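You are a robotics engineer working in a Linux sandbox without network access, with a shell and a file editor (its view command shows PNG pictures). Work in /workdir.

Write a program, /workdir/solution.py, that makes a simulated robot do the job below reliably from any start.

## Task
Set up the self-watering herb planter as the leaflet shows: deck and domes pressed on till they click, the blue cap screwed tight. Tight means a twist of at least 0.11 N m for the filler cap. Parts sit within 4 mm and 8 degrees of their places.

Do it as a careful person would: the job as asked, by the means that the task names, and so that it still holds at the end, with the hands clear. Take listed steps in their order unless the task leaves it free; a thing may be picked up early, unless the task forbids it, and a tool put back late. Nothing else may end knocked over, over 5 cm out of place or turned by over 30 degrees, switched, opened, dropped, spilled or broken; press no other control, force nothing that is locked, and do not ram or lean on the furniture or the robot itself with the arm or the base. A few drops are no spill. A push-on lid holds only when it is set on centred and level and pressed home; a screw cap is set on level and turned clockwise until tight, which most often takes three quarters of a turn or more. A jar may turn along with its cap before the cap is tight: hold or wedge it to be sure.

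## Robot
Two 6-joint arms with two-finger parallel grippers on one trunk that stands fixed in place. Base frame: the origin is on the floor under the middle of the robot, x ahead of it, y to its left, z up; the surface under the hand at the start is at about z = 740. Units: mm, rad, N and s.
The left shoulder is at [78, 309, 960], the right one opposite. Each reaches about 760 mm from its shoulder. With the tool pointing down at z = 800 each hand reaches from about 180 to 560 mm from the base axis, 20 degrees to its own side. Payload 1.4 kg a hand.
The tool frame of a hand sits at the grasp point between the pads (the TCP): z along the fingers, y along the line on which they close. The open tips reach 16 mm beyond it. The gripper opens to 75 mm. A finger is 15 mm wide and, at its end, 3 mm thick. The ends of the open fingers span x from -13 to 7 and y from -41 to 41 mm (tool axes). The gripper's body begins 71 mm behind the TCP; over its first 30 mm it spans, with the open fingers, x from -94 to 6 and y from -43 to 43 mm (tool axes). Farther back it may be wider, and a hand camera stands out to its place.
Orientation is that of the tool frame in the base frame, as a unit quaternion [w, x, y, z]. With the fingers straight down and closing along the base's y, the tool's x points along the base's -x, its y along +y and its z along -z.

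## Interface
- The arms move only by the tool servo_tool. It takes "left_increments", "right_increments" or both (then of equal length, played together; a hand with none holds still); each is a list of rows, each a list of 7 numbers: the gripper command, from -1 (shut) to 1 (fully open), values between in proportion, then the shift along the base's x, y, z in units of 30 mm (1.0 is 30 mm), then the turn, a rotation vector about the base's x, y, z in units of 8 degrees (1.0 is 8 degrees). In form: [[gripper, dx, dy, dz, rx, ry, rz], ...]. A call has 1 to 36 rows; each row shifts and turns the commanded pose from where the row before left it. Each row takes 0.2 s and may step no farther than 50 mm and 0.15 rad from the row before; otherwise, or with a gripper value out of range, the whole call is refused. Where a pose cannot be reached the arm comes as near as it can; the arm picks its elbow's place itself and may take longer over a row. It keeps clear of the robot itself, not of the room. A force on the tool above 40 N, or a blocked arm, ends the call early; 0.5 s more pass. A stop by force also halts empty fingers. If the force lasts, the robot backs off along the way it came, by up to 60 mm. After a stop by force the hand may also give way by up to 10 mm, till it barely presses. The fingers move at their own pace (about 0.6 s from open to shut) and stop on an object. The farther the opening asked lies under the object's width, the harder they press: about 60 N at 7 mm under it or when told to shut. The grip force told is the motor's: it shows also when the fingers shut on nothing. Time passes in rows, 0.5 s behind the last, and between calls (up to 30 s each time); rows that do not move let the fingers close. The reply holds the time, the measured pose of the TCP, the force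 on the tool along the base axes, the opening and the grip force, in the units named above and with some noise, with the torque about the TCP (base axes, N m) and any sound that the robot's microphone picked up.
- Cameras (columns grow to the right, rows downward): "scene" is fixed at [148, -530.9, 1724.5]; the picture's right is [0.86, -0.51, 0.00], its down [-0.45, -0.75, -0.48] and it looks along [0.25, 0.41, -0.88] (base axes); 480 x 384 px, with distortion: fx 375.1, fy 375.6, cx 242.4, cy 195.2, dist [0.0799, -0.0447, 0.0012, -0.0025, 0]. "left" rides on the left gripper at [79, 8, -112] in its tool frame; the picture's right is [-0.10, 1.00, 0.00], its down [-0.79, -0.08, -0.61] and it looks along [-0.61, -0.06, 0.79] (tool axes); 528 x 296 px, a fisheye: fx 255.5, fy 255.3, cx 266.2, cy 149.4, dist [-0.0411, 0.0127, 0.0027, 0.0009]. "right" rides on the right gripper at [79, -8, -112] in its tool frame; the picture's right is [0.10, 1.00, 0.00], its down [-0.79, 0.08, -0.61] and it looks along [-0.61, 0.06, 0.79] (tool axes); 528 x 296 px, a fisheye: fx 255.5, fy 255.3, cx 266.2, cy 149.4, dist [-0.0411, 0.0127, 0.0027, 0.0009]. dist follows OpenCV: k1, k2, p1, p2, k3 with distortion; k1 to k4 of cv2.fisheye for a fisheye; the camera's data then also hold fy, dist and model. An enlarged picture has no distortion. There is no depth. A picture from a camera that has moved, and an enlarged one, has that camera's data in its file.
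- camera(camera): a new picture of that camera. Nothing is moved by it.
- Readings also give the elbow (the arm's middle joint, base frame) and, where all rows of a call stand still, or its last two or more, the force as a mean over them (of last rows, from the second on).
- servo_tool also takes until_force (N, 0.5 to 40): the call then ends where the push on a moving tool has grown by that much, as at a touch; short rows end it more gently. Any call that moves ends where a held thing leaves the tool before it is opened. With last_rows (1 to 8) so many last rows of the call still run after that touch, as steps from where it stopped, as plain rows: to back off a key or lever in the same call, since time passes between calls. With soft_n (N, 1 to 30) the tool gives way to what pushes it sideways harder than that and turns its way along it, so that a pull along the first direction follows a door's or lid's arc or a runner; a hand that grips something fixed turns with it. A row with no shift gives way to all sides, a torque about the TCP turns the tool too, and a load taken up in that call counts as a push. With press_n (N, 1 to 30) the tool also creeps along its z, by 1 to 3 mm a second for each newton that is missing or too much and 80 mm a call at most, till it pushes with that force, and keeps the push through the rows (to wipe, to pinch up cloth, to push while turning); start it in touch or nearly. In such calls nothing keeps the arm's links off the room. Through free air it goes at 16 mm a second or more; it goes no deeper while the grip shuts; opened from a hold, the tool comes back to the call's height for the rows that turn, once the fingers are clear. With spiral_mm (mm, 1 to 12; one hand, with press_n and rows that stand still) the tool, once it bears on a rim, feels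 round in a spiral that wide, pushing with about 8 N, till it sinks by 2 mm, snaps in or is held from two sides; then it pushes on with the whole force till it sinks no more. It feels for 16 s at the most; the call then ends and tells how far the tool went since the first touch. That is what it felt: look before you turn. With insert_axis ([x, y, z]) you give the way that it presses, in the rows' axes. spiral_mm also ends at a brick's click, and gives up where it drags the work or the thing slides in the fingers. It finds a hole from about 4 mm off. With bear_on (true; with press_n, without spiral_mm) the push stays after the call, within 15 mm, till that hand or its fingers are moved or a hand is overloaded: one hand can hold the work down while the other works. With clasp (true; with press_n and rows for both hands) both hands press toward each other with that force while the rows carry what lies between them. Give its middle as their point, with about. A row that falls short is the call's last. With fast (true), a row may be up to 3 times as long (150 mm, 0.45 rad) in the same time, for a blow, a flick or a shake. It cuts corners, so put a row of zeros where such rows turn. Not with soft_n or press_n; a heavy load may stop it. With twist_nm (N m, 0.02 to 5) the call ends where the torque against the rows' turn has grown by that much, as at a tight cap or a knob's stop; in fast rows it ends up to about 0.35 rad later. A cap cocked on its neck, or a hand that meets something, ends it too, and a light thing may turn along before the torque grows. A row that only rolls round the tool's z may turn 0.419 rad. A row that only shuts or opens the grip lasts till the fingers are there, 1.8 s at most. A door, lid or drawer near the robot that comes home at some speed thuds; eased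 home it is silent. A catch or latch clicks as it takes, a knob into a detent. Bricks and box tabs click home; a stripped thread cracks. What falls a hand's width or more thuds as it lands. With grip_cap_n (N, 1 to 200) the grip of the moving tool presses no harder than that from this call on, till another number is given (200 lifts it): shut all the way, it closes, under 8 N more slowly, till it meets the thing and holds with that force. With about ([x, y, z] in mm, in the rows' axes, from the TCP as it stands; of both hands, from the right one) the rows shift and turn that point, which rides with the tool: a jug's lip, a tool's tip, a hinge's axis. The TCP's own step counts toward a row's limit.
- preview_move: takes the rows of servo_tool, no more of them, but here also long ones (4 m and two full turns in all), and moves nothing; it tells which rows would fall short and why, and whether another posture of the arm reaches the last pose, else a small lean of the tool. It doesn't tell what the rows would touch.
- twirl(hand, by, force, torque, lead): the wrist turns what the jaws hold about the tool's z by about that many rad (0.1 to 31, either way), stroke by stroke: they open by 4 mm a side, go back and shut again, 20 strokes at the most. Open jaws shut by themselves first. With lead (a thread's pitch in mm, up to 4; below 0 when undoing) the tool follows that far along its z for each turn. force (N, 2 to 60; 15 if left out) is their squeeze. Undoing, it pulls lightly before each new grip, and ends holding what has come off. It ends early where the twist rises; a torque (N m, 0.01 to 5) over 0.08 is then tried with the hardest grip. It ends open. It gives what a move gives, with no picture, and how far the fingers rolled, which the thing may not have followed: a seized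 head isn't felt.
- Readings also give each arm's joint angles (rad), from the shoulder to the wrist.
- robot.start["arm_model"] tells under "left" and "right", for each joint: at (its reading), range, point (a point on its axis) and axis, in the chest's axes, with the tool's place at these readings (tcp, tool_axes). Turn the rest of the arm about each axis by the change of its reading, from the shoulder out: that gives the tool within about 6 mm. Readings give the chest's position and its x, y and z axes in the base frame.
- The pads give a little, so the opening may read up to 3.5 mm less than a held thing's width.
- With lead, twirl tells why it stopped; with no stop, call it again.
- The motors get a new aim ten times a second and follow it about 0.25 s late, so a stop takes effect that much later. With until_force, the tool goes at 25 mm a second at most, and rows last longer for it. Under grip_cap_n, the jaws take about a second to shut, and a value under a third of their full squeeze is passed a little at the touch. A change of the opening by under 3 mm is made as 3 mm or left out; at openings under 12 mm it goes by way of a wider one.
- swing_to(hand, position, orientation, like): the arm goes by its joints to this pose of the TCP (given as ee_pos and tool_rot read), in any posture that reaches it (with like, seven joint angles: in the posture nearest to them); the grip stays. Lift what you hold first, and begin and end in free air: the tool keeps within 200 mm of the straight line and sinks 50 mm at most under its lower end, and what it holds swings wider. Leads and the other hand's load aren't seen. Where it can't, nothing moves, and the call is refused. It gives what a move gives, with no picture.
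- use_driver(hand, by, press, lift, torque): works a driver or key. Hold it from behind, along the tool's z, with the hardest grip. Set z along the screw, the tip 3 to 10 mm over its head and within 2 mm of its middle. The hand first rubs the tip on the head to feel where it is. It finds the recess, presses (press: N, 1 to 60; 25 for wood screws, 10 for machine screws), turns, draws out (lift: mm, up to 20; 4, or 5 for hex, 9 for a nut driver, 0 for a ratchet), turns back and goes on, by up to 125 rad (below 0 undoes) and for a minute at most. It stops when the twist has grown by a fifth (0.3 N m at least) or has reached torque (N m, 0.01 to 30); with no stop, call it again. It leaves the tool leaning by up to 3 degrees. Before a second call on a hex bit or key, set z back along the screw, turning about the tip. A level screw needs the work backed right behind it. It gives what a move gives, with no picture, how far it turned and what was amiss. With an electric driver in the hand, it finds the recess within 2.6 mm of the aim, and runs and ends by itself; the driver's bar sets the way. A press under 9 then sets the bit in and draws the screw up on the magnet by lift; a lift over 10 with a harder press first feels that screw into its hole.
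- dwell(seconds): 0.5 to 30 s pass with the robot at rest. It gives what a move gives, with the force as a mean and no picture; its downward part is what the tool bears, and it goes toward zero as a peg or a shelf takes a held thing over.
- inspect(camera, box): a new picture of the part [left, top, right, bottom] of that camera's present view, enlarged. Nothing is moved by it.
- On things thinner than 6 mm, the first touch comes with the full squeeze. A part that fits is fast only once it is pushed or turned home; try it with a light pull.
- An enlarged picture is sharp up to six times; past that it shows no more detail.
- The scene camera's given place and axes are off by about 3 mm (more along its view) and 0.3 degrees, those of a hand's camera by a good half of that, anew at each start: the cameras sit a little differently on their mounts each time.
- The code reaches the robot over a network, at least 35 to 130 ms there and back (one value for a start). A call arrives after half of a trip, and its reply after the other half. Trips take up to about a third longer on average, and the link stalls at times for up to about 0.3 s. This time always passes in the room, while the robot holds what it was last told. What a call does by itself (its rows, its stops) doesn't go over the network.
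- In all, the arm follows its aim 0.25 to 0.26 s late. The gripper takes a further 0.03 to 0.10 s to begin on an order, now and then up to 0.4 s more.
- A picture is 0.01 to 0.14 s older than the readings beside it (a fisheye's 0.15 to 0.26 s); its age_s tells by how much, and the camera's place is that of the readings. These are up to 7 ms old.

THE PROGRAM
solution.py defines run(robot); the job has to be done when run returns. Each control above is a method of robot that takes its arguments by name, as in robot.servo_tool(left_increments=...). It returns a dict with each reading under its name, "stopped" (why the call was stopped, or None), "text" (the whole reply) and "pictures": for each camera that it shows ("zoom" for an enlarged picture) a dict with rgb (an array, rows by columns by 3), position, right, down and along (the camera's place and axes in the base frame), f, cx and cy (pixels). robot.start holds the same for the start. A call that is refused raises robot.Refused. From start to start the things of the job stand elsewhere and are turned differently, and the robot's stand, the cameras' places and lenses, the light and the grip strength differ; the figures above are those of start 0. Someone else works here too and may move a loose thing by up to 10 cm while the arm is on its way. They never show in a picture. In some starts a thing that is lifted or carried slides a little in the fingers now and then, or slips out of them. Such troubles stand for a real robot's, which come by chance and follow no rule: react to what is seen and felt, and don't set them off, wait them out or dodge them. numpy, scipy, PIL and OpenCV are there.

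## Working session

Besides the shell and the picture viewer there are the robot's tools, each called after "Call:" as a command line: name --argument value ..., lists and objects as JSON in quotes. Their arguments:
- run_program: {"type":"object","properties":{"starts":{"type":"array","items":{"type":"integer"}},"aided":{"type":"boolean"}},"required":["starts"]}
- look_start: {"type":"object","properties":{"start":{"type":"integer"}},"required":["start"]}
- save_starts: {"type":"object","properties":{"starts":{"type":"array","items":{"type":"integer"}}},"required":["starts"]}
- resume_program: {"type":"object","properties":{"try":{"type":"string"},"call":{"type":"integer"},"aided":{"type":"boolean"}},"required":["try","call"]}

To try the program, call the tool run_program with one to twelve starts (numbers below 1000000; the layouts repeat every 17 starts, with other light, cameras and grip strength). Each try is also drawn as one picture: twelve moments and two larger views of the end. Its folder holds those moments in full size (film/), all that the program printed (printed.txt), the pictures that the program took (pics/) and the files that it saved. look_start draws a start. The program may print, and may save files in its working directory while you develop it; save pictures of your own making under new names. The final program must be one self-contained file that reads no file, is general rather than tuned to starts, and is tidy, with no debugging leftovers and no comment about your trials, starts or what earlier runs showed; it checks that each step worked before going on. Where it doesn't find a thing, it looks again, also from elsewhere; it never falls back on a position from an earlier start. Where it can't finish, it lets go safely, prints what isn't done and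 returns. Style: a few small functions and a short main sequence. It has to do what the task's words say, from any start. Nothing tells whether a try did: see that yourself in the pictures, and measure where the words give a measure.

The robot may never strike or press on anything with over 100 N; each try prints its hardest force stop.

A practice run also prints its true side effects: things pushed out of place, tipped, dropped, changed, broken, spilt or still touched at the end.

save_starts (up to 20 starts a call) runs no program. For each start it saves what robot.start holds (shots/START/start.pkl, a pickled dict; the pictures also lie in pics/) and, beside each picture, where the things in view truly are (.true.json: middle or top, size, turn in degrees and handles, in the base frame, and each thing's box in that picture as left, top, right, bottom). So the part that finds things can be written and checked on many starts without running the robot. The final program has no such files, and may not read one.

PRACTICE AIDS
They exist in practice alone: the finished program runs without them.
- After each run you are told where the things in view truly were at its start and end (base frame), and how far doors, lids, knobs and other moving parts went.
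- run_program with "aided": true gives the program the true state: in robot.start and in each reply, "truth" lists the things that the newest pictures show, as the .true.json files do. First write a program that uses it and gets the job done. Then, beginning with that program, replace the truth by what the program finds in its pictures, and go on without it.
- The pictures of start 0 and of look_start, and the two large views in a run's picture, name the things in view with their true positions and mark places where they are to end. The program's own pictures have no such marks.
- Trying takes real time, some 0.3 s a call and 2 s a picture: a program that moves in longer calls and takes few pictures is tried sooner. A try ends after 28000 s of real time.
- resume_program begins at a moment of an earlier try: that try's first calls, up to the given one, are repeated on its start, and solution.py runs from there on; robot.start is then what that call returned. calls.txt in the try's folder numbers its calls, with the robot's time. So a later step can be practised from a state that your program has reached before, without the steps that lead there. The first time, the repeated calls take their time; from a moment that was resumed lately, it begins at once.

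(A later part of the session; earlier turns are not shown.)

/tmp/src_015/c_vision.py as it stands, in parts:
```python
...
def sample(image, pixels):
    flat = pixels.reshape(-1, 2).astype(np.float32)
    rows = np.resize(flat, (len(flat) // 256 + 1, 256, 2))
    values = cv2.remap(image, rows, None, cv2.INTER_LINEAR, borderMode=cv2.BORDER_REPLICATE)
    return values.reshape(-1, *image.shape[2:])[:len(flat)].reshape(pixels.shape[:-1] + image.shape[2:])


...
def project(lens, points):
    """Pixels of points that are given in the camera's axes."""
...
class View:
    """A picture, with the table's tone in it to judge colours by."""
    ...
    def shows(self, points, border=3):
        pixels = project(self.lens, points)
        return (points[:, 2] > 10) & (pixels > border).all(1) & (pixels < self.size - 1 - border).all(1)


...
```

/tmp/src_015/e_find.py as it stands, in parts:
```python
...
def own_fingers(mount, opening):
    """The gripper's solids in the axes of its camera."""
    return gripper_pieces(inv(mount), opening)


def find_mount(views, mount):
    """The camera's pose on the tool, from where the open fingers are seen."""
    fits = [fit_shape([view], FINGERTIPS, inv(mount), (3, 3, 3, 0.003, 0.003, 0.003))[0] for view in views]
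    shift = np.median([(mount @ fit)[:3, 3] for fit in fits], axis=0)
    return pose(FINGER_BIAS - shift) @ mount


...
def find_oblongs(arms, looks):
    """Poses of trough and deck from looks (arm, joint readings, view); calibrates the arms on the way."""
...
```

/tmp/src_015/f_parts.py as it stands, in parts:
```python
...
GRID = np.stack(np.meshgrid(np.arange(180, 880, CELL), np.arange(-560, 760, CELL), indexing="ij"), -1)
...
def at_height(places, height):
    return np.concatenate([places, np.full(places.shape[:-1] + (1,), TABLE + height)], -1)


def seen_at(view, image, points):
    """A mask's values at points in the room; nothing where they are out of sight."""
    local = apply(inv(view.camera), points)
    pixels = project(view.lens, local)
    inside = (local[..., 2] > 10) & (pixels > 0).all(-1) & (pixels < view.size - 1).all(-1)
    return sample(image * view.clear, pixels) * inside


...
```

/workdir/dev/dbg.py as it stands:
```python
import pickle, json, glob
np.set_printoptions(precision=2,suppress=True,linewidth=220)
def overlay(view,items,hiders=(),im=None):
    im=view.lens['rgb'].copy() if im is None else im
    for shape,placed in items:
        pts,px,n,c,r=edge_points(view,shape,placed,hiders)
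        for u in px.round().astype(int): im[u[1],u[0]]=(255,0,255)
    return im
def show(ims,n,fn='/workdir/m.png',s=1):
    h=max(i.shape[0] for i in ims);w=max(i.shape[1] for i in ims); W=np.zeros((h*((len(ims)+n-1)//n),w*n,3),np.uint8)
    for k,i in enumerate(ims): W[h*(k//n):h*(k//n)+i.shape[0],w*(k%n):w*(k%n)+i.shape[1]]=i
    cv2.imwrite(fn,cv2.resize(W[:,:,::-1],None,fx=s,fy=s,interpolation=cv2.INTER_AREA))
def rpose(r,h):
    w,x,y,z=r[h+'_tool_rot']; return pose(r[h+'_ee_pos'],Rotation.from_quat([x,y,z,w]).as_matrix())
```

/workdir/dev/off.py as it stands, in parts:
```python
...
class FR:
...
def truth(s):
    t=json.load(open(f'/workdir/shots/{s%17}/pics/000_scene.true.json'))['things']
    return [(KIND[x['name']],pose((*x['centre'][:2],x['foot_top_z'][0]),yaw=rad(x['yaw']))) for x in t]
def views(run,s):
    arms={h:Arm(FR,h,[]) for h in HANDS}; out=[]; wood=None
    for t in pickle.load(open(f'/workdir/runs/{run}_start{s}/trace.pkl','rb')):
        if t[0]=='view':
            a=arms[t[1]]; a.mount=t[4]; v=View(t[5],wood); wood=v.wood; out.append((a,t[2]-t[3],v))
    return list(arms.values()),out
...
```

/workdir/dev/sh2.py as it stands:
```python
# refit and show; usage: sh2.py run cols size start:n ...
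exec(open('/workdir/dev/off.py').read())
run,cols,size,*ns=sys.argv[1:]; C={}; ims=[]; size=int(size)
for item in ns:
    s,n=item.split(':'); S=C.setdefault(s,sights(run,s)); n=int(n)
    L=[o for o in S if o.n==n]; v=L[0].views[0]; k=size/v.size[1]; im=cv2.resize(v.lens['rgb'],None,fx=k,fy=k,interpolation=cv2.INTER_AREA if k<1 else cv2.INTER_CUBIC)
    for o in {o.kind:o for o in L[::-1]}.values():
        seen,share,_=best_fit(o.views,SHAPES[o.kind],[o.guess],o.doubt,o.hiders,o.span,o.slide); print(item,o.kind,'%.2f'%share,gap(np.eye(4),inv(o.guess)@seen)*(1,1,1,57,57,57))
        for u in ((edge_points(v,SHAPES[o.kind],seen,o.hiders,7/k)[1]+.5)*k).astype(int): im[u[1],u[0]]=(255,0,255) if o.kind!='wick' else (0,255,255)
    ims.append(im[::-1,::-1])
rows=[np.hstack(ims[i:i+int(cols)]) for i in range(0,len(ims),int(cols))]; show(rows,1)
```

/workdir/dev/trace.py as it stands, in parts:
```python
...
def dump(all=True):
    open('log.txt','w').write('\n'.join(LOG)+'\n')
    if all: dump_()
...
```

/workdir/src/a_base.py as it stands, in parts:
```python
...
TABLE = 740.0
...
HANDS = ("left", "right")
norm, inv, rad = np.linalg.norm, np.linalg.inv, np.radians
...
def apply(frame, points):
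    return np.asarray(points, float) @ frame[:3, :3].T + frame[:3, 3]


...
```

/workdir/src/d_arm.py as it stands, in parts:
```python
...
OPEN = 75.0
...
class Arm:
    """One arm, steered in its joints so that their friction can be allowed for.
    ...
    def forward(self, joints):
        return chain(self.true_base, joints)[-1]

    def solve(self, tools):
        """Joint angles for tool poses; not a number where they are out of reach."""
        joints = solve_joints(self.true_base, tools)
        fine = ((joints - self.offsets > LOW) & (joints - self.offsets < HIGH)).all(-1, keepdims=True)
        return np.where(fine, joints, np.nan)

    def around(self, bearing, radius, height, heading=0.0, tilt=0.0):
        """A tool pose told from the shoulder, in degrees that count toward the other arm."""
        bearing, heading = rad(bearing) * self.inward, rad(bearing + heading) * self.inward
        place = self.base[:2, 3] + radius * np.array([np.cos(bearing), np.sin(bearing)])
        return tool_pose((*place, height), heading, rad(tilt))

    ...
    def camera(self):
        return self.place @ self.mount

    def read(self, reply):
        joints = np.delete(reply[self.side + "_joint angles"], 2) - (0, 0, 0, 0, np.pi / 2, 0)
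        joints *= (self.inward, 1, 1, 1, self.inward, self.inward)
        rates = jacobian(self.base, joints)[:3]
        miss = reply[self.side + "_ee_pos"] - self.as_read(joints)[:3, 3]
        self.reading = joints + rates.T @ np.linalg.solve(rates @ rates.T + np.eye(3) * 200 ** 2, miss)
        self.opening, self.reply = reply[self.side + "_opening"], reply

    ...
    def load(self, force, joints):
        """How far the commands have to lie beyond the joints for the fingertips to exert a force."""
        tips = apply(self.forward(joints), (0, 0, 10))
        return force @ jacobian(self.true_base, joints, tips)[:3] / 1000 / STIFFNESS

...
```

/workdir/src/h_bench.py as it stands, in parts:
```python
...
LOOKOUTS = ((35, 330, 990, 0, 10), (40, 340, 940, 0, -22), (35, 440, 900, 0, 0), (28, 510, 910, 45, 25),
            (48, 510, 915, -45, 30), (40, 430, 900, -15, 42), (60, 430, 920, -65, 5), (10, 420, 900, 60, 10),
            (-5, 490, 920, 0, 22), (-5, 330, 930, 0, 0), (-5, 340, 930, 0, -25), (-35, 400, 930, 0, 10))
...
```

View /workdir/m.png

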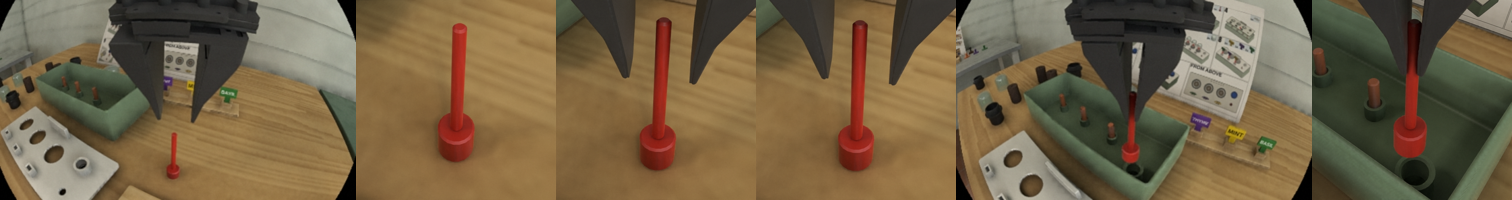

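```bash
cd /workdir; for s in 35 37 42 43 48; do echo "-- $s"; python dev/lg.py 016 $s markers cap | cut -c1-520; done
```

```text
-- 35

basil@588,-332,748 R28 w36 >490,-4,810 c2.87 a(0,-3,1) g35.0 h#152(-1,1,2,0,-2,1) O(1,1,20,1) I(2,3,13,1) S(3,1,13,1) O(0,4,21,1) I(-2,4,14,0) S(-2,2,14,1) O(1,3,21,1) I(0,4,14,0) S(0,2,15,1) O(1,1,22,1) I(-1,-1,15,1) S(-1,-2,15,1) O(0,2,20,0) I(4,1,6,1) D(2,1,2,1) S(2,0,3,1) L#173(2,-1,-1,0)
basil@488,-1,810 L28 w36 >495,139,810 c1.41 a(0,-2,0) g35.3 h#178(-2,-1,-1,2,-2,-2) O(3,2,22,0) I(0,1,6,2) D(0,1,-1,2) S(1,0,1,1) L#183(4,-1,1,2)
thyme@584,-192,748 R41 w36 >493,70,811 c1.9 a(0,1,0) g35.0 h#188(1,1,0,-1,1,0) O(2,-1,18,0) I(1,1,5,1) D(1,0,-1,1) S(3,1,0,4) L#193(4,-1,0,0)
mint@588,-260,748 R28 w36 >489,0,810 c1.45 a(-2,-2,-1) g35.3 ~197mi.59 h#198(-2,1,9,0,15,1) O(1,1,21,0) I(-1,0,5,2) D(-2,-1,-6,2) S(-2,1,-4,2) ~203mi.00 ~203mi.00 U#203(0,0,0,0)
-- 37

mint@560,-288,748 R47 w36 >570,58,811 c3.11 a(4,1,-1) g35.0 h#199(-1,0,-1,1,2,0) O(0,-2,14,0) I(-1,2,5,1) D(-1,1,-3,1) ~202mi.00 ~202mi.00 {held not seen} S(0,0,0,1) L#204(4,0,1,0)
thyme@552,-216,748 R35 w36 >561,-11,810 c1.97 a(2,-4,1) g35.0 h#209(0,2,2,-2,-1,2) O(2,1,15,1) I(2,2,6,1) D(1,1,-2,1) S(2,0,1,2) L#214(4,0,2,2)
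basil@568,-356,748 R28 w36 >557,-81,810 c1.54 a(3,-1,1) g35.0 h#219(-2,0,2,0,-3,0) O(3,1,21,1) I(2,4,13,1) S(2,2,12,2) O(0,2,18,1) I(-2,2,13,0) S(-3,1,13,0) O(1,-1,18,0) I(1,5,12,1) S(0,4,13,1) O(4,1,22,1) I(0,0,13,1) S(-1,-1,13,1) O(1,2,19,1) I(3,1,13,1) S(2,-1,13,1) O(-1,1,20,0) I(-4,3,14,1) S(-4,1,14,1) O(1,1,22,1) I(0,2,14,1) S(-1,0,14,1) O(1,1,21,0) I(0,3,13,0) S(-1,3,14,1) {NOT IN} <heard: thud> ~252ba.09 ~252ba.17 U#252(0,0,0,0)
-- 42

basil@532,-468,748 R35 w36 >488,47,810 c1.61 a(3,-1,0) g35.0 h#159(0,1,1,0,-1,0) O(2,3,19,0) I(3,0,5,1) D(2,0,-2,1) S(5,0,2,7) L#164(4,1,0,3)
thyme@532,-324,748 R28 w36 >494,-22,810 c1.37 a(4,-3,0) a(2,1,1) g35.0 h#170(-1,0,1,0,-1,-1) O(2,1,19,1) I(2,1,4,1) D(0,0,-2,1) S(2,0,2,3) L#175(4,0,0,2)
mint@528,-396,748 R20 w36 >502,-91,810 c1.2 a(2,-4,-1) g35.0 h#180(-2,2,-1,-1,-5,0) O(2,-2,18,0) I(2,1,5,2) D(1,1,2,2) S(2,1,3,1) L#185(5,0,-1,1)
-- 43

basil@520,-464,748 R35 w36 >480,48,810 c1.64 a(5,-3,1) a(2,-1,1) g35.0 h#148(0,1,2,0,0,0) O(1,0,20,1) I(1,4,13,1) S(2,4,13,3) O(0,1,20,1) I(-2,1,13,2) S(-2,2,13,3) O(-2,-1,19,3) I(1,4,13,3) S(0,6,13,3) O(3,0,22,1) I(-2,1,12,1) S(-2,0,13,1) O(2,1,21,1) I(4,0,8,1) D(4,-1,-2,1) S(4,1,0,0) L#169(0,3,0,0)
thyme@536,-328,748 R20 w36 >478,-24,810 c1.33 a(2,1,0) g35.2 h#174(-3,0,0,0,-4,0) O(2,-2,18,0) I(0,1,14,1) S(0,0,15,1) O(3,2,22,1) I(-3,1,16,1) S(-5,0,16,1) O(3,2,20,1) I(1,4,15,0) S(1,3,16,0) O(3,0,19,0) I(3,0,14,0) S(1,0,15,1) O(2,3,22,1) I(3,2,7,1) D(2,0,3,1) S(1,1,4,2) L#195(4,3,0,2)
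mint@528,-396,748 R20 w36 >478,-93,810 c1.19 a(5,-1,3) g35.2 h#200(0,2,2,-1,-3,1) O(4,-1,23,1) I(0,0,14,1) S(-1,0,15,1) O(2,2,21,1) I(-3,1,15,0) S(-4,1,16,1) O(3,0,20,1) I(2,4,15,2) S(1,4,15,2) O(3,2,23,1) I(2,1,8,1) D(0,1,1,1) S(1,0,3,1) L#217(3,2,-1,2)
-- 48

basil@516,-456,748 R28 w36 >492,15,810 c1.43 a(3,-2,-1) g35.2 h#145(-1,0,0,0,-3,0) O(3,-2,19,1) I(2,3,13,2) S(2,2,14,2) O(3,2,19,1) I(-5,1,5,1) D(-8,-1,-1,2) S(-7,1,1,2) O(3,1,27,2) I(0,4,14,1) S(-1,3,15,1) O(3,0,18,1) I(2,2,14,0) S(1,1,15,1) O(0,1,17,0) I(6,4,15,1) S(4,4,15,1) O(1,-2,18,0) I(-1,0,15,1) S(-2,-1,16,1) O(-3,1,16,0) I(2,1,15,1) S(0,1,16,1) O(2,2,26,1) I(0,2,15,0) S(-2,0,16,0) {NOT IN} ~178ba.35 L#178(10,2,5,17)
basil@502,19,816 L47 w36 >492,16,810 c2.24 a(1,-1,-1) g35.2 h#183(6,0,-9,-2,15,-3) O(0,0,23,0) I(3,-2,14,0) S(2,-3,15,2) O(2,2,22,1) I(-4,2,5,1) D(-6,3,1,1) S(-5,2,2,2) L#192(-4,0,2,0)
thyme@508,-316,748 R20 w36 >501,-51,809 c1.27 a(4,3,-1) g35.2 h#197(-1,0,1,0,-4,0) O(0,0,18,1) I(2,0,4,1) D(2,0,0,1) S(2,1,2,1) L#202(4,1,0,2)
mint@512,-388,748 R20 w36 >511,-123,811 c1.19 a(3,-2,-3) g35.0 h#207(0,1,-2,0,-3,0) O(3,0,24,1) I(2,1,5,0) D(2,1,0,0) S(3,0,2,1) L#212(6,-1,-1,3)
```

```bash
cd /workdir; cat > dev/st.py <<'E'
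# insertion statistics; usage: st.py run
import sys,re,glob,collections,numpy as np
np.set_printoptions(precision=1,suppress=True,linewidth=200)
D=collections.defaultdict(list)
for f in sorted(glob.glob(f'/workdir/runs/{sys.argv[1]}_start*/log.txt')):
    cur=None
    for l in open(f):
        m=re.match(r'== (\w+) .* (left|right) (-?\d+) ',l)
        if m: cur=dict(k='marker' if m[1] in('basil','thyme','mint') else m[1],tilt=int(m[3]),s=f.split('start')[1][:-8]); D[cur['k']].append(cur); continue
        m=re.match(r'  (over|near|in|down|seen|left|unseen) \[(.*?)\] (\S+)',l)
        if m and cur is not None: cur.setdefault(m[1],[]).append([*map(float,m[2].split()),float(m[3])])
for k,L in D.items():
    L=[c for c in L if 'in' in c]
    if not L: continue
    print(k,'tries',dict(sorted(collections.Counter(len(c['in']) for c in L).items())))
    for w in('in','down','seen','left'):
        X=np.array([c[w][-1] for c in L if w in c and len(c['in'])<8])
        if len(X): print('   last',w,np.median(X,0),'sd',1.48*np.median(abs(X-np.median(X,0)),0))
    X=np.array([x for c in L for x in c['in'][:-1]])
    if len(X) and k!='marker': print('   jams',' '.join('%s:%d(%.0f,%.0f,%.0f)'%(c['s'],c['tilt'],*x[:3]) for c in L for x in c['in'][:-1])[:400])
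E
python dev/st.py 016; for s in 34 35 37 40 42 43 48 49; do python dev/lg.py 016 $s deck cups | cut -c1-600 | sed 's/ N([^)]*)//g; s/ O([^)]*)//g; s/a([^)]*) //g' | grep .; done
```

```text
wick tries {1: 27, 2: 4, 3: 1, 4: 2, 5: 1}
   last in [0.6 0.4 5.3 1. ] sd [0.9 0.4 1.5 0.6]
   last down [ 0.3  0.2 -2.   1. ] sd [1.2 0.7 0.7 0.6]
   last left [ 1.6  0.6 -0.2  0.2] sd [0.6 1.5 0.6 0.1]
   jams 35:28(1,0,12) 38:20(0,3,13) 38:20(-3,3,14) 38:20(1,4,14) 40:28(-2,0,12) 40:28(-2,-0,13) 40:47(4,0,10) 40:47(2,-0,13) 40:47(4,2,11) 40:47(3,-4,13) 40:35(1,-1,11) 42:47(2,2,13) 42:47(1,4,14) 42:47(4,6,14) 44:41(2,1,10) 48:28(3,-0,10)
float tries {1: 9, 3: 1}
   last in [ 1.   0.1 13.9  0.9] sd [1.  0.4 2.7 0.2]
   last down [ 0.5  0.2 -4.4  1. ] sd [0.7 0.9 0.6 0.2]
   last left [ 0.9  1.  -1.4  0.2] sd [0.5 1.1 0.4 0.2]
   jams 43:10(-4,1,19) 43:10(-4,1,19)
deck tries {1: 2, 2: 1, 3: 1, 4: 2, 5: 1, 7: 1, 8: 4}
   last in [-0.4  0.1  2.2  0.6] sd [1.5 1.3 0.3 0.4]
   last seen [ 0.1 -0.7  2.8  0.8] sd [0.5 1.  0.4 0.1]
   last left [ 0.7 -0.7  0.2  0.4] sd [1.3 1.4 0.4 0.3]
   jams 36:20(3,0,4) 36:20(2,0,3) 37:20(2,-1,5) 37:20(4,-3,5) 37:20(-3,4,8) 37:20(-0,0,8) 37:20(3,-1,4) 37:20(3,1,4) 37:20(2,-4,7) 37:20(-2,6,9) 37:20(-5,-3,6) 37:20(4,0,5) 37:20(2,-1,6) 37:20(2,-0,4) 37:20(5,-1,5) 37:20(2,-1,3) 38:10(1,1,3) 38:10(1,-6,5) 38:10(1,-1,4) 38:10(5,2,5) 38:10(0,-1,4) 38:10(7,-0,5) 38:10(0,-1,3) 40:20(4,2,6) 40:20(-5,-0,4) 40:20(-2,3,4) 40:20(-2,1,4) 40:20(3,-1,5) 40:20(-5,0,5)
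cup tries {1: 28, 2: 1, 4: 1, 8: 1}
   last in [-0.5  0.4 17.9  1.5] sd [0.6 0.7 1.6 0.3]
   last down [-0.7  0.2 -0.8  1.5] sd [0.4 0.6 0.4 0.3]
   last left [2.6 0.8 0.3 0.3] sd [0.4 1.  0.4 0.1]
   jams 38:20(2,-1,24) 44:20(1,-1,24) 44:20(-0,-0,24) 44:20(0,4,28) 49:41(1,-1,22) 49:41(-4,-0,24) 49:41(1,3,24) 49:41(3,-2,22) 49:41(4,0,20) 49:41(-2,1,23) 49:41(1,0,21)
pellet tries {1: 24, 2: 1}
   last in [ 0.   0.5 16.6  0.9] sd [0.9 0.4 0.9 0.4]
   last down [-1.1  0.4 -4.7  1.2] sd [0.9 0.4 1.3 0.5]
   last left [ 2.9  0.5 -2.1  0.2] sd [1.2 1.8 0.3 0.1]
   jams 38:20(-1,0,25)
dome tries {1: 21}
   last in [-0.6  1.3  1.9  1.3] sd [0.7 1.2 0.6 0.2]
   last down [-0.3  1.3 -0.3  1.1] sd [0.7 0.9 0.1 0.3]
   last seen [ 0.6 -0.1  1.3  0.8] sd [0.6 0.7 0.3 0.3]
   last left [ 2.6 -1.3  1.2  0.3] sd [1.2 1.3 0.4 0.2]
marker tries {1: 14, 2: 2, 4: 1, 5: 3, 8: 3}
   last in [1.6 0.7 5.3 1. ] sd [1.3 1.  1.  0.4]
   last down [ 0.6  0.5 -1.6  1.1] sd [1.5 0.7 1.6 0.6]
   last seen [1.8 0.5 0.6 1.7] sd [1.1 0.4 1.8 1.3]
   last left [4.  0.1 0.5 1.5] sd [0.6 1.4 0.8 1.5]
cap tries {1: 5, 4: 1}
   last in [ 0.9  0.2 -0.6  1.1] sd [0.8 0.7 0.4 0.5]
   last seen [1.2 0.5 0.2 0.4] sd [0.2 0.1 0.3 0.3]
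   last left [ 4.   1.6 -0.3  0.5] sd [1.  1.1 0.4 0.4]
   jams 43:28(-1,-0,4) 43:28(-3,0,5) 43:28(-0,2,5)
deck@364,47,741 L20 w20.8 >535,36,799 c1.4 g20.6 h#52(3,0,1,0,1,0) I(-1,0,2,0) S(0,-1,3,1) L#56(2,-1,1,0)
press@0,0,70 L20 T(3,0,-6) <heard: snap> b20
deck@362,48,740 L0 w20.8 >362,48,740 c5.21 g20.9 h#37(-4,0,0,0,-1,0) D(0,1,1,0) L#38(1,-2,0,0)
deck@362,48,740 L-15 w8 >362,48,740 c4.19 g7.7 {way -11.3} h#42(1,0,0,0,1,0) D(-1,1,1,1) L#43(-2,2,1,0)
deck@362,48,740 L20 w70 >520,21,800 c1.99 g69.6 h#47(2,0,0,0,0,0) I(2,-1,5,1) S(3,0,6,1) I(4,-3,5,2) S(3,-3,6,2) I(-3,4,8,1) S(-4,1,8,1) I(0,0,8,0) S(-1,-1,9,0) I(-5,2,2,1) S(-5,2,2,1) L#59(-10,-1,-1,1)
deck@531,20,799 L20 w70 >520,20,800 c1.51 g69.6 h#64(0,-1,1,1,0,0) I(3,-1,4,1) S(3,-1,5,1) I(3,1,4,1) S(3,2,6,1) I(2,-4,7,1) S(3,-4,8,1) I(-2,6,9,2) S(-4,3,10,2) I(-5,-3,6,1) S(-4,-3,8,1) I(4,0,5,1) S(3,-1,5,1) I(2,-1,6,0) S(2,-1,7,0) I(0,-1,8,0) S(-1,0,9,0) {NOT IN} L#82(-4,1,3,3)
press@0,0,70 L20 T(1,0,-6) b20 T(5,0,-6) b26 T(0,0,-7) <stopped in row 6 (hand): the arm was blocked (ha> b32
deck@526,22,803 L20 w70 >526,22,803 c1.58 g69.6 h#89(-2,0,0,0,-2,0) I(2,0,4,1) S(2,0,5,1) I(5,-1,5,1) S(4,0,6,2) I(2,-1,3,0) S(1,0,3,1) I(1,-1,2,0) S(1,0,3,1) L#99(0,4,0,1)
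press@0,0,70 L20 T(-2,0,-6) <heard: snap> b20
deck@355,46,740 L0 w20.8 >380,86,740 c2.31 g20.7 h#50(0,0,0,0,0,0) D(1,1,1,0) L#51(3,-1,1,0)
deck@380,86,740 L20 w20.8 >557,60,800 c1.3 g20.7 {way -3.8} h#55(-1,0,0,0,0,0) I(4,2,6,0) S(5,3,7,1) I(-5,0,4,1) S(-4,0,4,2) I(-2,3,4,2) S(0,4,4,1) I(-2,1,4,1) S(-2,1,5,1) I(3,-1,5,1) S(3,-1,6,2) I(-5,0,5,2) S(-4,0,5,3) I(0,-1,4,1) S(0,-1,5,0) I(-1,-1,3,1) S(0,-2,4,1) {NOT IN} L#73(1,-1,0,1)
press@0,0,70 L28 T(2,0,-6) <heard: snap> b20
deck@351,-23,740 R0 w20.8 >376,-23,740 c2.53 g20.9 h#41(-1,1,1,0,0,0) D(0,2,0,0) L#42(1,2,0,0)
deck@376,-23,740 R20 w20.8 >542,-48,800 c1.51 g20.9 h#46(0,0,-1,0,-1,0) I(-1,-1,2,1) S(0,-2,4,1) I(-6,-1,5,1) S(-5,0,5,2) I(0,4,4,1) S(0,6,5,1) I(0,-1,4,1) S(0,0,4,1) I(8,-3,5,2) S(7,-2,6,2) I(-2,4,5,2) S(-1,5,5,2) I(5,-1,7,1) S(6,-1,6,1) I(-2,0,4,1) S(0,0,8,1) {NOT IN} L#64(-1,2,0,1)
press@0,0,70 R28 T(1,0,-6) <heard: snap> b20
deck@351,-2,740 R0 w20.8 >376,-2,740 c2.45 g20.8 h#39(0,0,2,0,0,0) D(1,1,1,1) L#40(0,4,0,0)
deck@376,-2,740 R20 w20.8 >522,-54,800 c1.42 g20.8 h#44(-2,-1,-2,1,-1,0) I(-1,1,2,1) S(0,-1,2,1) L#48(1,-2,0,0)
press@0,0,70 R20 T(0,0,-6) <heard: snap> b20
deck@373,-48,740 R20 w20.8 >547,-76,800 c1.39 g20.7 h#38(0,0,0,1,0,0) I(0,3,5,1) S(0,5,5,1) I(-2,2,3,1) S(0,1,3,1) L#44(2,0,0,1)
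press@0,0,70 R20 T(-2,0,-6) <heard: snap> b20
deck@326,3,740 L0 w20.8 >351,3,740 c2.43 g20.7 h#35(-1,0,1,0,0,0) D(-1,0,0,1) L#36(0,-3,0,0)
deck@351,3,740 R10 w20.8 >494,-78,799 c1.4 g20.7 h#40(1,0,-1,0,0,0) I(1,5,4,2) S(0,6,4,2) I(-5,2,4,2) S(-6,0,4,2) I(-2,2,6,2) S(-3,2,7,2) I(0,0,1,1) S(0,-1,1,1) L#50(0,0,0,0)
press@0,0,70 R20 T(-3,-1,-7) <heard: snap> b20
```

```bash
cd /workdir; ls runs | cut -c1-3 | uniq -c | tr '\n' ' '; echo; for f in runs/*/log.txt; do awk -v f=$f '/^==/{k=$2;n++} /left the tool|thud|DROPPED/{ if(k!="screw") print f, k, substr($0,1,170)} /^  held \[/{s=$0; gsub(/[\[\]]/," ",s); split(s,a," "); if (a[5]^2+a[6]^2>40 || a[4]^2>36) print f,k,$0} END{}' $f; done | sed 's/runs.//; s/.log.txt//; s/  */ /g' | head -60
```

```text
      1 002       1 003      12 004       1 005       1 006       3 007       3 008       2 009       2 010       9 011       1 012       3 013       1 014       4 015      12 016       1 sim 
015_start0 wick held [-4.6 0.7 -1.7 0.9 -9.1 0.3]
015_start11 dome held [ -1.8 0.3 -10.2 -0.2 -0.3 0.2]
015_start11 dome held [ 1.6 1.5 -7.2 -2.8 -1.2 1.7]
015_start3 pellet held [ 1.3 1.9 -6.6 -2.2 0.9 1.5]
015_start3 dome > left stopped in row 7 (left hand): the held thing left the tool; the commanded pose is now the measured one
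015_start3 dome DROPPED
015_start3 mint held [ -4.7 2.7 -23.6 -3.1 -7.1 -1.9]
015_start3 thyme held [ 4.6 0.4 -12.4 6.3 3.8 5.5]
015_start5 mint held [ 1. 0.9 -0.9 1.4 7. 1.6]
016_start34 wick held [ -4.2 1.3 -2.2 -1.4 -13.2 0.6]
016_start35 mint held [-1.7 1.1 9.3 -0.4 14.8 1.1]
016_start37 basil > right heard: thud
016_start48 basil held [ 6.4 -0.5 -8.9 -1.5 14.7 -2.7]
016_start49 cup > left stopped in row 1 (left hand): the held thing left the tool; the commanded pose is now the measured one
016_start49 cup DROPPED
016_start49 cup > left stopped in row 9 (left hand): the held thing left the tool; the commanded pose is now the measured one
```

```bash
cd /workdir; for s in 42 40; do python dev/lg.py 016 $s wicks float | grep "not seen" | cut -c1-420; done; python dev/lg.py 016 49 cups pellets | cut -c1-700; python dev/lg.py 016 34 wicks | cut -c1-300 | tail -3
```

```text
wick@720,-380,740 R47 w10 >545,-15,748 c2.64 a(0,-5,0) g9.1 h#12(-1,1,1,0,0,0) ~13wi.20 ~13wi.40 {held not seen} O(-1,-8,21,1) I(2,2,13,4) ~15wi.10 ~15wi.15 {held not seen} O(2,5,22,0) I(1,4,14,1) ~17wi.20 ~17wi.47 {held not seen} O(0,-3,19,0) I(4,6,14,3) ~19wi.10 ~19wi.25 {held not seen} O(1,2,21,0) I(2,1,9,1) D(2,1,-2,1) L#21(2,2,0,0)
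wick@424,-244,740 L47 w10 >565,92,748 c2.47 a(1,-6,2) a(2,3,1) g8.7 h#17(-1,1,1,0,-1,0) ~18wi.20 ~18wi.35 {held not seen} O(1,1,21,1) I(4,0,10,1) ~20wi.10 ~20wi.05 {held not seen} O(0,1,21,0) I(2,0,13,1) ~22wi.10 ~22wi.10 {held not seen} O(-2,1,18,0) I(4,2,11,1) ~24wi.25 ~24wi.30 {held not seen} O(5,-4,24,1) I(3,-4,13,1) ~26wi.15 ~26wi.15 {held not seen} O(0,1,19,0) I(3,1,5,1) D(3,1,-2,1) L#28(2,-2,0,0)

cup@576,132,740 L28 w40 >501,23,783 c1.77 a(1,-4,-1) g38.9 h#56(-2,2,-1,-1,-1,1) O(3,4,36,0) I(0,0,16,2) D(-1,0,-2,2) L#59(3,0,1,0)
cup@400,216,740 L35 w40 >502,-45,783 c1.93 a(4,1,1) g38.5 h#64(-2,0,2,1,0,-1) O(2,6,34,0) I(0,0,19,2) D(-1,-2,-1,2) L#67(3,1,1,0)
cup@324,388,740 L41 w40 >503,-116,783 c2.25 a(0,1,2) g38.9 <stopped in row 1 (hand): the held thing the tool> {DROPPED}
cup@364,376,740 L41 w40 >503,-116,783 c2.25 ~71cu.58 ~72cu.22 ~73cu.16 a(-3,1,2) g38.5 ~74cu.20 ~74cu.23 {held not seen} h#75(5,0,1,0,1,0) ~76cu.18 ~76cu.25 {held not seen} O(0,1,32,1) I(1,-1,22,1) <stopped in row 9 (hand): the held thing the tool> D(21,0,18,4) ~78cu.15 ~78cu.27 {held not seen} O(1,-2,35,0) I(-4,0,24,2) ~80cu.13 ~80cu.22 {held not seen} O(2,0,37,1) I(1,3,24,1) D(16,9,13,3) ~82cu.11 ~82cu.26 {held not seen} O(-3,-7,28,1) I(3,-2,22,1) D(11,-2,12,2) ~84cu.12 ~84cu.26 {held not seen} O(0,3,33,0) I(4,0,20,1) D(10,-2,10,2) ~86cu.17 ~86cu.26 {held not seen} O(1,-2,34,0) I(-2,1,23,2) D(9,0,10,1) ~88cu.13 ~88cu.24 {held not seen} O(-1,3,34,1) I(1,0,21,1) D(10,-1,10,2) ~90cu.19 ~90cu.
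wick@329,-13,754 L28 w10 >581,128,746 c1.66 a(2,-1,-2) g8.9 h#10(-1,1,-2,0,0,0) O(-4,-3,17,1) I(1,0,5,1) D(0,0,-2,1) L#13(2,0,0,1)
wick@472,-260,740 R35 w10 >560,64,748 c2.24 a(4,0,0) g8.6 h#18(-1,1,-1,0,-1,0) O(-1,-1,18,0) I(-1,0,0,1) D(-2,1,-3,1) L#21(1,2,-2,0)
wick@308,-328,740 R28 w10 >542,-6,749 c1.79 a(-1,-1,-1) g8.9 ~25wi.54 h#26(-4,1,-2,-1,-13,1) {TROUBLE set_wicks the right arm does not reach}
```

```bash
cd /workdir; export OMP_NUM_THREADS=1; python dev/sh2.py 016 6 230 42:12 42:13 42:15 40:18 40:20 34:26 49:70 49:71 49:72 49:73 49:76 49:80 2>&1 | tail -3; ls runs/016_start49/film | head -20
```

```text
49:73 cup 0.16 [-0.19  1.23  0.77  0.6  -0.22  0.08]
49:76 cup 0.18 [ 0.01  0.49  0.54 -0.79  0.15 -0.04]
49:80 cup 0.13 [-0.09  0.66 -0.63 -0.34 -0.03 -0.  ]
00_0s.png
01_27s.png
02_70s.png
03_110s.png
04_143s.png
05_186s.png
06_265s.png
07_331s.png
08_417s.png
09_517s.png
10_716s.png
11_823s.png
```

View /workdir/m.png

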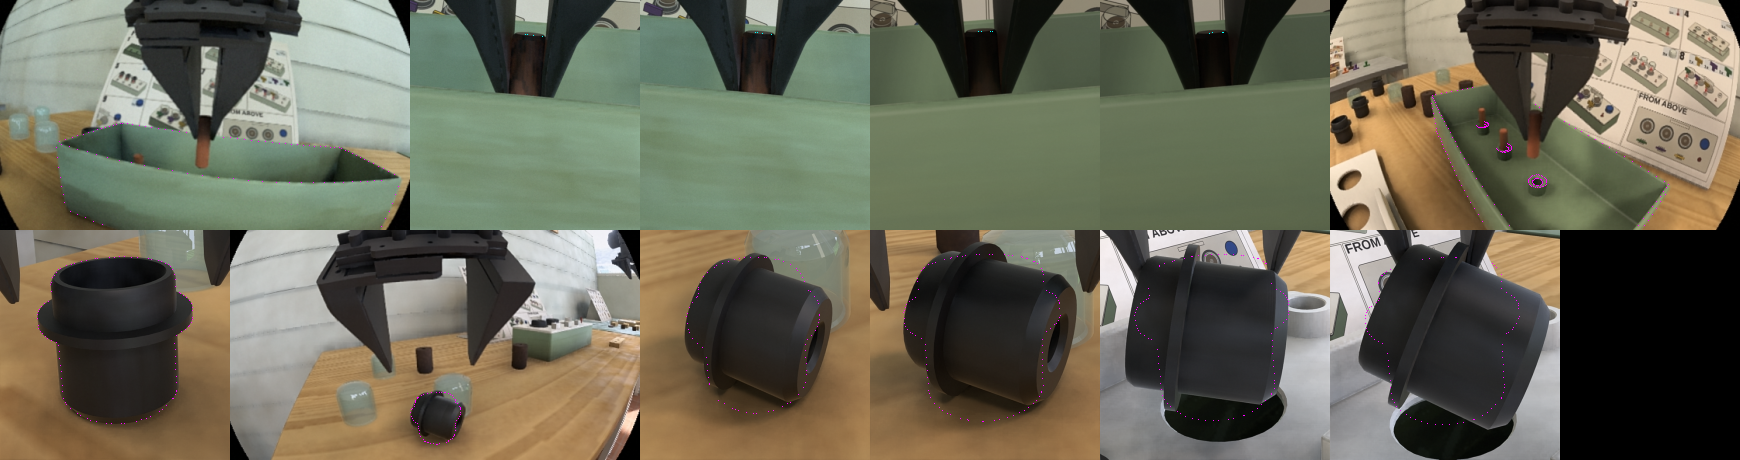

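```bash
cd /workdir; export OMP_NUM_THREADS=1; cat > dev/calall.py <<'E'
# caches calibrations of a run's surveys; usage: calall.py run starts...
exec(open('/workdir/dev/off.py').read())
for s in sys.argv[2:]:
    arms,L=views(sys.argv[1],s); L=L[:24]
    # only the first look-round
    k=[i for i in range(1,len(L)) if L[i][0] is arms[0] and L[i-1][0] is arms[1]]; L=L[:k[0]] if k else L
    for a in arms: a.seen_mount=find_mount([v for b,_,v in L if b is a],a.mount)
    P=find_oblongs(arms,L); out=[]
    for a,q,v in L: out.append((dict(v.lens,rgb=cv2.imencode('.png',v.lens['rgb'])[1]),v.wood,a.forward(q+a.offsets)@a.mount,a.mount))
    pickle.dump((P,out),open(f'/workdir/dev/cal/{s}.pkl','wb')); print(s,len(L),end='; ',flush=True)
E
mkdir -p dev/cal; (python dev/calall.py 016 34 35 36 37 38 40 & python dev/calall.py 016 42 43 44 48 49; wait); python dev/calall.py 011 0 19 3 22 7 26 10 28 32 2>&1 | tail -1; grep stock runs/016_start36/log.txt | grep dome; grep stock runs/016_start38/log.txt | grep -e pellet; python - <<'E'
import json,glob
for s in range(17):
    t=json.load(open(f'/workdir/shots/{s}/pics/000_scene.true.json'))['things']
    names=set(x['name'] for f in glob.glob(f'/workdir/shots/{s}/pics/*.true.json') for x in json.load(open(f))['things'])
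    if s==0: print(names); print(t[0])
E
```

```text
34 20; 42 20; 35 20; 43 20; 36 20; 44 20; 37 20; 48 20; 38 20; 49 20; 40 20; 0 20; 19 20; 3 20; 22 20; 7 20; 26 20; 10 20; 28 20; 32 20;    stock dome [416. 376.] 4.0
   stock dome [400. 544.] 2.8
   stock dome [612.  36.] 2.0
   stock pellet [612. 360.] 3.3
   stock pellet [692. 428.] 1.8
   stock pellet [424. 656.] 0.4
   stock pellet [452. 668.] 0.4
   stock pellet [292. 520.] 0.2
{'plant cup', 'seed dome', 'peat pellet', 'level float', 'basil marker', 'mint marker', 'planter trough', 'planter deck', 'thyme marker', 'clay wick'}
{'name': 'planter trough', 'centre': [543.0, 39.0, 772.0], 'size': [300.0, 120.0, 65.0], 'yaw': -106.0, 'tilt': 0, 'foot_top_z': [740.0, 805.0], 'box': [226, 102, 292, 198]}
```

```bash
cd /workdir; export OMP_NUM_THREADS=1; cat >> dev/off.py <<'E'
def loaded(s):
    P,L=pickle.load(open(f'/workdir/dev/cal/{s}.pkl','rb')); V=[]
    for l,w,c,m in L:
        v=View(dict(l,rgb=cv2.imdecode(l['rgb'],1)),w,True); v.camera=c; v.hiders=own_fingers(m,OPEN); V.append(v)
    return P,V
S20=(0,19,3,22,7,26,10,28,32,34,35,36,37,38,40,42,43,44,48,49)
E
cat > dev/x3.py <<'E'
exec(open('/workdir/dev/off.py').read())
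ims=[]
for s,pts,kind in ((36,[(304,515),(407,539),(612,36)],'dome'),(38,[(424,656),(452,668),(292,520)],'pellet')):
    P,V=loaded(s); print(s,[(k,p[:2,3]) for k,p in truth(s) if k==kind])
    for p in pts:
        p3=np.r_[p,TABLE+22]; C=[]
        for v in V:
            l=apply(inv(v.camera),p3[None])
            if v.shows(l,25)[0] and sample(v.clear,project(v.lens,l))[0]>.5: C.append((norm(l),len(C),v,project(v.lens,l)[0]))
        for d,_,v,u in sorted(C)[:3]:
            im=cv2.getRectSubPix(v.lens['rgb'],(120,120),tuple(map(float,u))); ims.append(cv2.resize(im,(160,160))[::-1,::-1]); print(p,round(d),sample(v.tones,u[None])[0]-v.wood)
show(ims,9)
E
python dev/x3.py
```

```text
36 [('dome', array([304., 515.]))]
(304, 515) 664 [-0.26  0.23 -0.23]
(304, 515) 762 [-0.27  0.28 -0.14]
(407, 539) 294 [-0.22  0.27  0.04]
(407, 539) 366 [-0.22  0.26  0.01]
(407, 539) 580 [-0.28  0.25 -0.07]
(612, 36) 295 [-0.37  0.13 -0.1 ]
(612, 36) 327 [-0.38  0.17 -0.28]
(612, 36) 381 [-0.37  0.16 -0.49]
38 [('pellet', array([284., 514.])), ('pellet', array([606., 362.])), ('pellet', array([690., 430.]))]
(424, 656) 342 [ 0.14  0.22 -1.29]
(424, 656) 448 [-0.02  0.35 -1.02]
(424, 656) 783 [-0.24  0.39 -0.5 ]
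(452, 668) 359 [ 0.03  0.22 -1.44]
(452, 668) 464 [-0.16  0.39 -0.26]
(452, 668) 800 [-0.28  0.44 -0.49]
(292, 520) 676 [ 0.09  0.08 -1.47]
(292, 520) 770 [ 0.13  0.02 -1.48]
```

View /workdir/m.png

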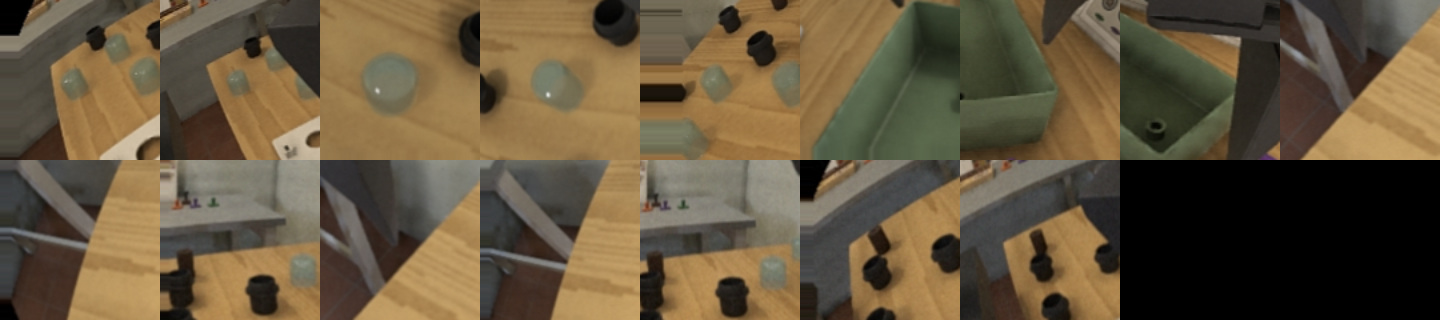

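```bash
cd /workdir; export OMP_NUM_THREADS=1; cat > dev/x4.py <<'E'
exec(open('/workdir/dev/off.py').read())
arms=[Arm(FR,h,[]) for h in HANDS]
def cover(LO):
    C=np.zeros(GRID.shape[:2])
    for a in arms:
        for lo in LO:
            g=a.around(*lo)
            if not np.isfinite(a.solve(g)).all(): 
                if a.side=='left': print('unreachable',lo)
                continue
            v=View(FR.start['pictures'][a.side]); v.camera=g@a.mount; v.hiders=own_fingers(a.mount,OPEN)
            p=at_height(GRID,20); C+=seen_at(v,np.pad(np.ones((296-40,528-120),np.float32),((20,20),(60,60))),p)*(norm(p-v.camera[:3,3],axis=-1)<470)
    print('     ',''.join('%4d'%y for y in GRID[0,::-15,1]))
    for i in range(len(C)-20,0,-15): print('%5d'%GRID[i,0,0],''.join('%4d'%c for c in C[i,::-15]))
cover(LOOKOUTS)
if len(sys.argv)>1: cover(eval(sys.argv[1]))
else:
    P=np.array([p[:2,3] for s in range(17) for k,p in truth(s)]); print(P.min(0),P.max(0)); print(sorted(map(tuple,P[(P[:,0]<330)].astype(int).tolist()),key=lambda p:p[1]))
E
python dev/x4.py
```

```text
unreachable (40, 340, 940, 0, -22)
unreachable (-5, 340, 930, 0, -25)
       756 696 636 576 516 456 396 336 276 216 156  96  36 -24 -84-144-204-264-324-384-444-504
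  800    0   0   0   0   0   1   1   1   1   1   1   0   2   2   2   1   1   1   1   1   1   0
  740    0   0   0   1   1   0   1   1   2   2   3   3   2   2   3   4   3   2   1   1   1   1
  680    0   0   1   1   1   2   2   2   3   4   5   4   8   6   5   5   4   2   3   2   2   1
  620    0   1   2   2   1   2   3   3   4   6   8   7   9   9   7   8   6   4   3   3   2   1
  560    1   1   1   3   1   1   2   3   3   9  11  11  11  12  10  12   9   5   3   2   1   2
  500    0   1   2   2   2   1   3   4   4   7   9  10  14  15  10   9   8   4   4   3   1   2
  440    1   1   2   2   2   2   2   3   4   6   8   8   9   8   8   9   6   4   3   2   2   2
  380    1   1   1   2   1   1   2   3   5   7   7   9   9   7   8   8   7   6   3   2   1   1
  320    1   1   1   1   0   0   0   1   2   4   7   7   8   9   7   7   6   2   1   1   0   0
  260    1   1   0   0   0   0   0   1   1   2   6   6   5   6   6   6   4   1   1   0   0   0
  200    0   0   0   0   0   0   0   0   0   0   1   1   2   1   1   1   0   0   0   0   0   0
[ 233. -464.] [766. 662.]
[(300, -345), (308, -324), (292, -306), (288, -262), (297, -251), (269, -199), (309, -181), (233, -174), (282, -136), (280, -131), (275, -91), (285, 42), (309, 202), (303, 231), (259, 268), (315, 279), (281, 333), (318, 373), (323, 380), (308, 403), (305, 407), (269, 410), (308, 439), (284, 514), (304, 515)]
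```

```bash
cd /workdir; export OMP_NUM_THREADS=1; python dev/x4.py "((30, 240, 990, 0, -5), (35, 340, 980, 0, 10), (35, 440, 900, 0, 0), (28, 510, 910, 45, 25),(48, 510, 915, -45, 30), (40, 430, 900, -15, 42), (60, 430, 920, -65, 5), (10, 420, 900, 60, 10),(5, 500, 930, -45, 25),(-5, 490, 920, 0, 22), (-25,490,930,15,20),(-5, 330, 930, 0, 0), (-35, 400, 930, 0, 10),(-45,260,980,0,-5),(-10,230,980,0,-5))" | tail -13
```

```text
  200    0   0   0   0   0   0   0   0   0   0   1   1   2   1   1   1   0   0   0   0   0   0
       756 696 636 576 516 456 396 336 276 216 156  96  36 -24 -84-144-204-264-324-384-444-504
  800    0   0   0   0   0   1   2   2   2   2   2   1   2   2   3   2   2   2   2   2   1   0
  740    0   0   1   2   2   2   2   3   3   3   4   4   2   2   4   5   4   3   3   3   3   2
  680    1   1   1   2   2   4   4   4   5   5   6   5   8   6   6   6   5   4   5   4   4   2
  620    1   2   3   3   3   4   5   5   6   7   8   7   9   9   7   8   7   6   5   5   4   3
  560    2   2   2   5   3   3   4   6   4   9  11  12  11  13  10  12   9   6   6   4   3   4
  500    1   2   2   3   3   3   6   6   6   7  10  11  14  15  11  10   8   6   6   5   4   3
  440    1   1   3   4   3   5   5   6   7   6  10   9  10   9   9  11   6   7   6   5   5   3
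  380    1   2   2   4   3   3   5   6   8  10  10  11  10   9  10  11  10   9   6   5   3   3
  320    1   1   3   3   2   2   2   4   4   6   9   9  10   9   9   9   8   4   4   3   2   2
  260    1   1   1   2   2   2   2   2   2   4   8   8   8   8   9   8   6   2   2   2   2   2
  200    1   1   2   2   1   0   0   0   0   0   2   2   4   3   3   2   0   0   0   0   0   1
```

```bash
cd /workdir; export OMP_NUM_THREADS=1; cat > dev/x5.py <<'E'
exec(open('/workdir/dev/off.py').read())
ims=[]
for s in (34,36,37,38,40,42,44,49):
    P,V=loaded(s); G=np.stack(np.meshgrid(np.arange(760,180,-2.),np.arange(200,-560,-2.),indexing='ij'),-1); p=at_height(G,8); best=np.full(G.shape[:2],1e9); im=np.zeros(G.shape[:2]+(3,),np.uint8)
    for v in V:
        l=apply(inv(v.camera),p); u=project(v.lens,l); ok=(l[...,2]>10)&(u>(50,5)).all(-1)&(u<v.size-(50,5)).all(-1)&(sample(v.clear,u)>.9)
        d=np.where(ok,norm(l,axis=-1)**2/(v.camera[2,3]-TABLE)**1.5,1e9); m=d<best; im[m]=sample(v.rgb,u)[m]; best=np.minimum(best,d)
    ims.append(im)
show(ims,4)
E
python dev/x5.py; python - <<'E'
import re,glob,collections,numpy as np
D=collections.defaultdict(list)
for f in glob.glob('/workdir/runs/016*/log.txt'):
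    L=open(f).read().split('\n'); k=None
    for i,l in enumerate(L):
        if l.startswith('=='): k=l.split()[1]; k='marker' if k in('basil','thyme','mint') else k
        w=l.split()[0] if l.split() else ''
        if w in('spot','at','left'): D[w,k].append(float(L[i-1].split()[2])) if '~' in L[i-1] else 0
for k in sorted(D): print(k,len(D[k]),np.sort(D[k])[:5],np.median(D[k]))
E
```

```text
('at', 'cap') 8 [0.03 0.38 0.69 0.71 0.74] 0.725
('at', 'cup') 38 [0.03 0.16 0.73 0.74 0.77] 0.85
('at', 'deck') 23 [0.87 0.89 0.89 0.92 0.93] 0.97
('at', 'dome') 26 [0.78 0.87 0.87 0.89 0.9 ] 0.95
('at', 'float') 13 [0.89 0.89 0.9  0.93 0.95] 0.95
('at', 'marker') 25 [0.75 0.76 0.77 0.78 0.79] 0.92
('at', 'pellet') 31 [0.   0.64 0.67 0.68 0.68] 0.86
('at', 'screw') 78 [0.77 0.82 0.84 0.84 0.85] 0.92
('at', 'wick') 45 [0.81 0.85 0.85 0.86 0.87] 0.93
('left', 'cap') 6 [0.93 0.95 0.96 0.97 0.99] 0.965
('left', 'cup') 30 [0.91 0.95 0.96 0.97 0.97] 0.99
('left', 'deck') 21 [0.96 0.98 0.98 0.98 0.98] 1.0
('left', 'dome') 23 [0.82 0.83 0.85 0.86 0.87] 0.93
('left', 'float') 10 [0.89 0.94 0.97 0.98 0.98] 0.985
('left', 'marker') 19 [0.77 0.84 0.85 0.85 0.86] 0.95
('left', 'pellet') 26 [0.7  0.96 0.97 0.97 0.97] 0.99
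('left', 'wick') 39 [0.91 0.94 0.95 0.95 0.96] 1.0
('spot', 'cap') 7 [0.85 0.86 0.87 0.87 0.87] 0.87
('spot', 'cup') 33 [0.22 0.77 0.79 0.79 0.8 ] 0.85
('spot', 'deck') 21 [0.89 0.92 0.94 0.94 0.95] 0.97
('spot', 'dome') 23 [0.85 0.86 0.88 0.88 0.89] 0.95
('spot', 'float') 10 [0.96 0.96 0.98 0.99 0.99] 0.995
('spot', 'marker') 23 [0.75 0.79 0.82 0.83 0.83] 0.98
('spot', 'pellet') 26 [0.79 0.8  0.82 0.82 0.83] 0.91
('spot', 'screw') 6 [0.9  0.93 0.95 0.97 0.98] 0.96
('spot', 'wick') 40 [0.88 0.92 0.94 0.95 0.95] 0.98
```

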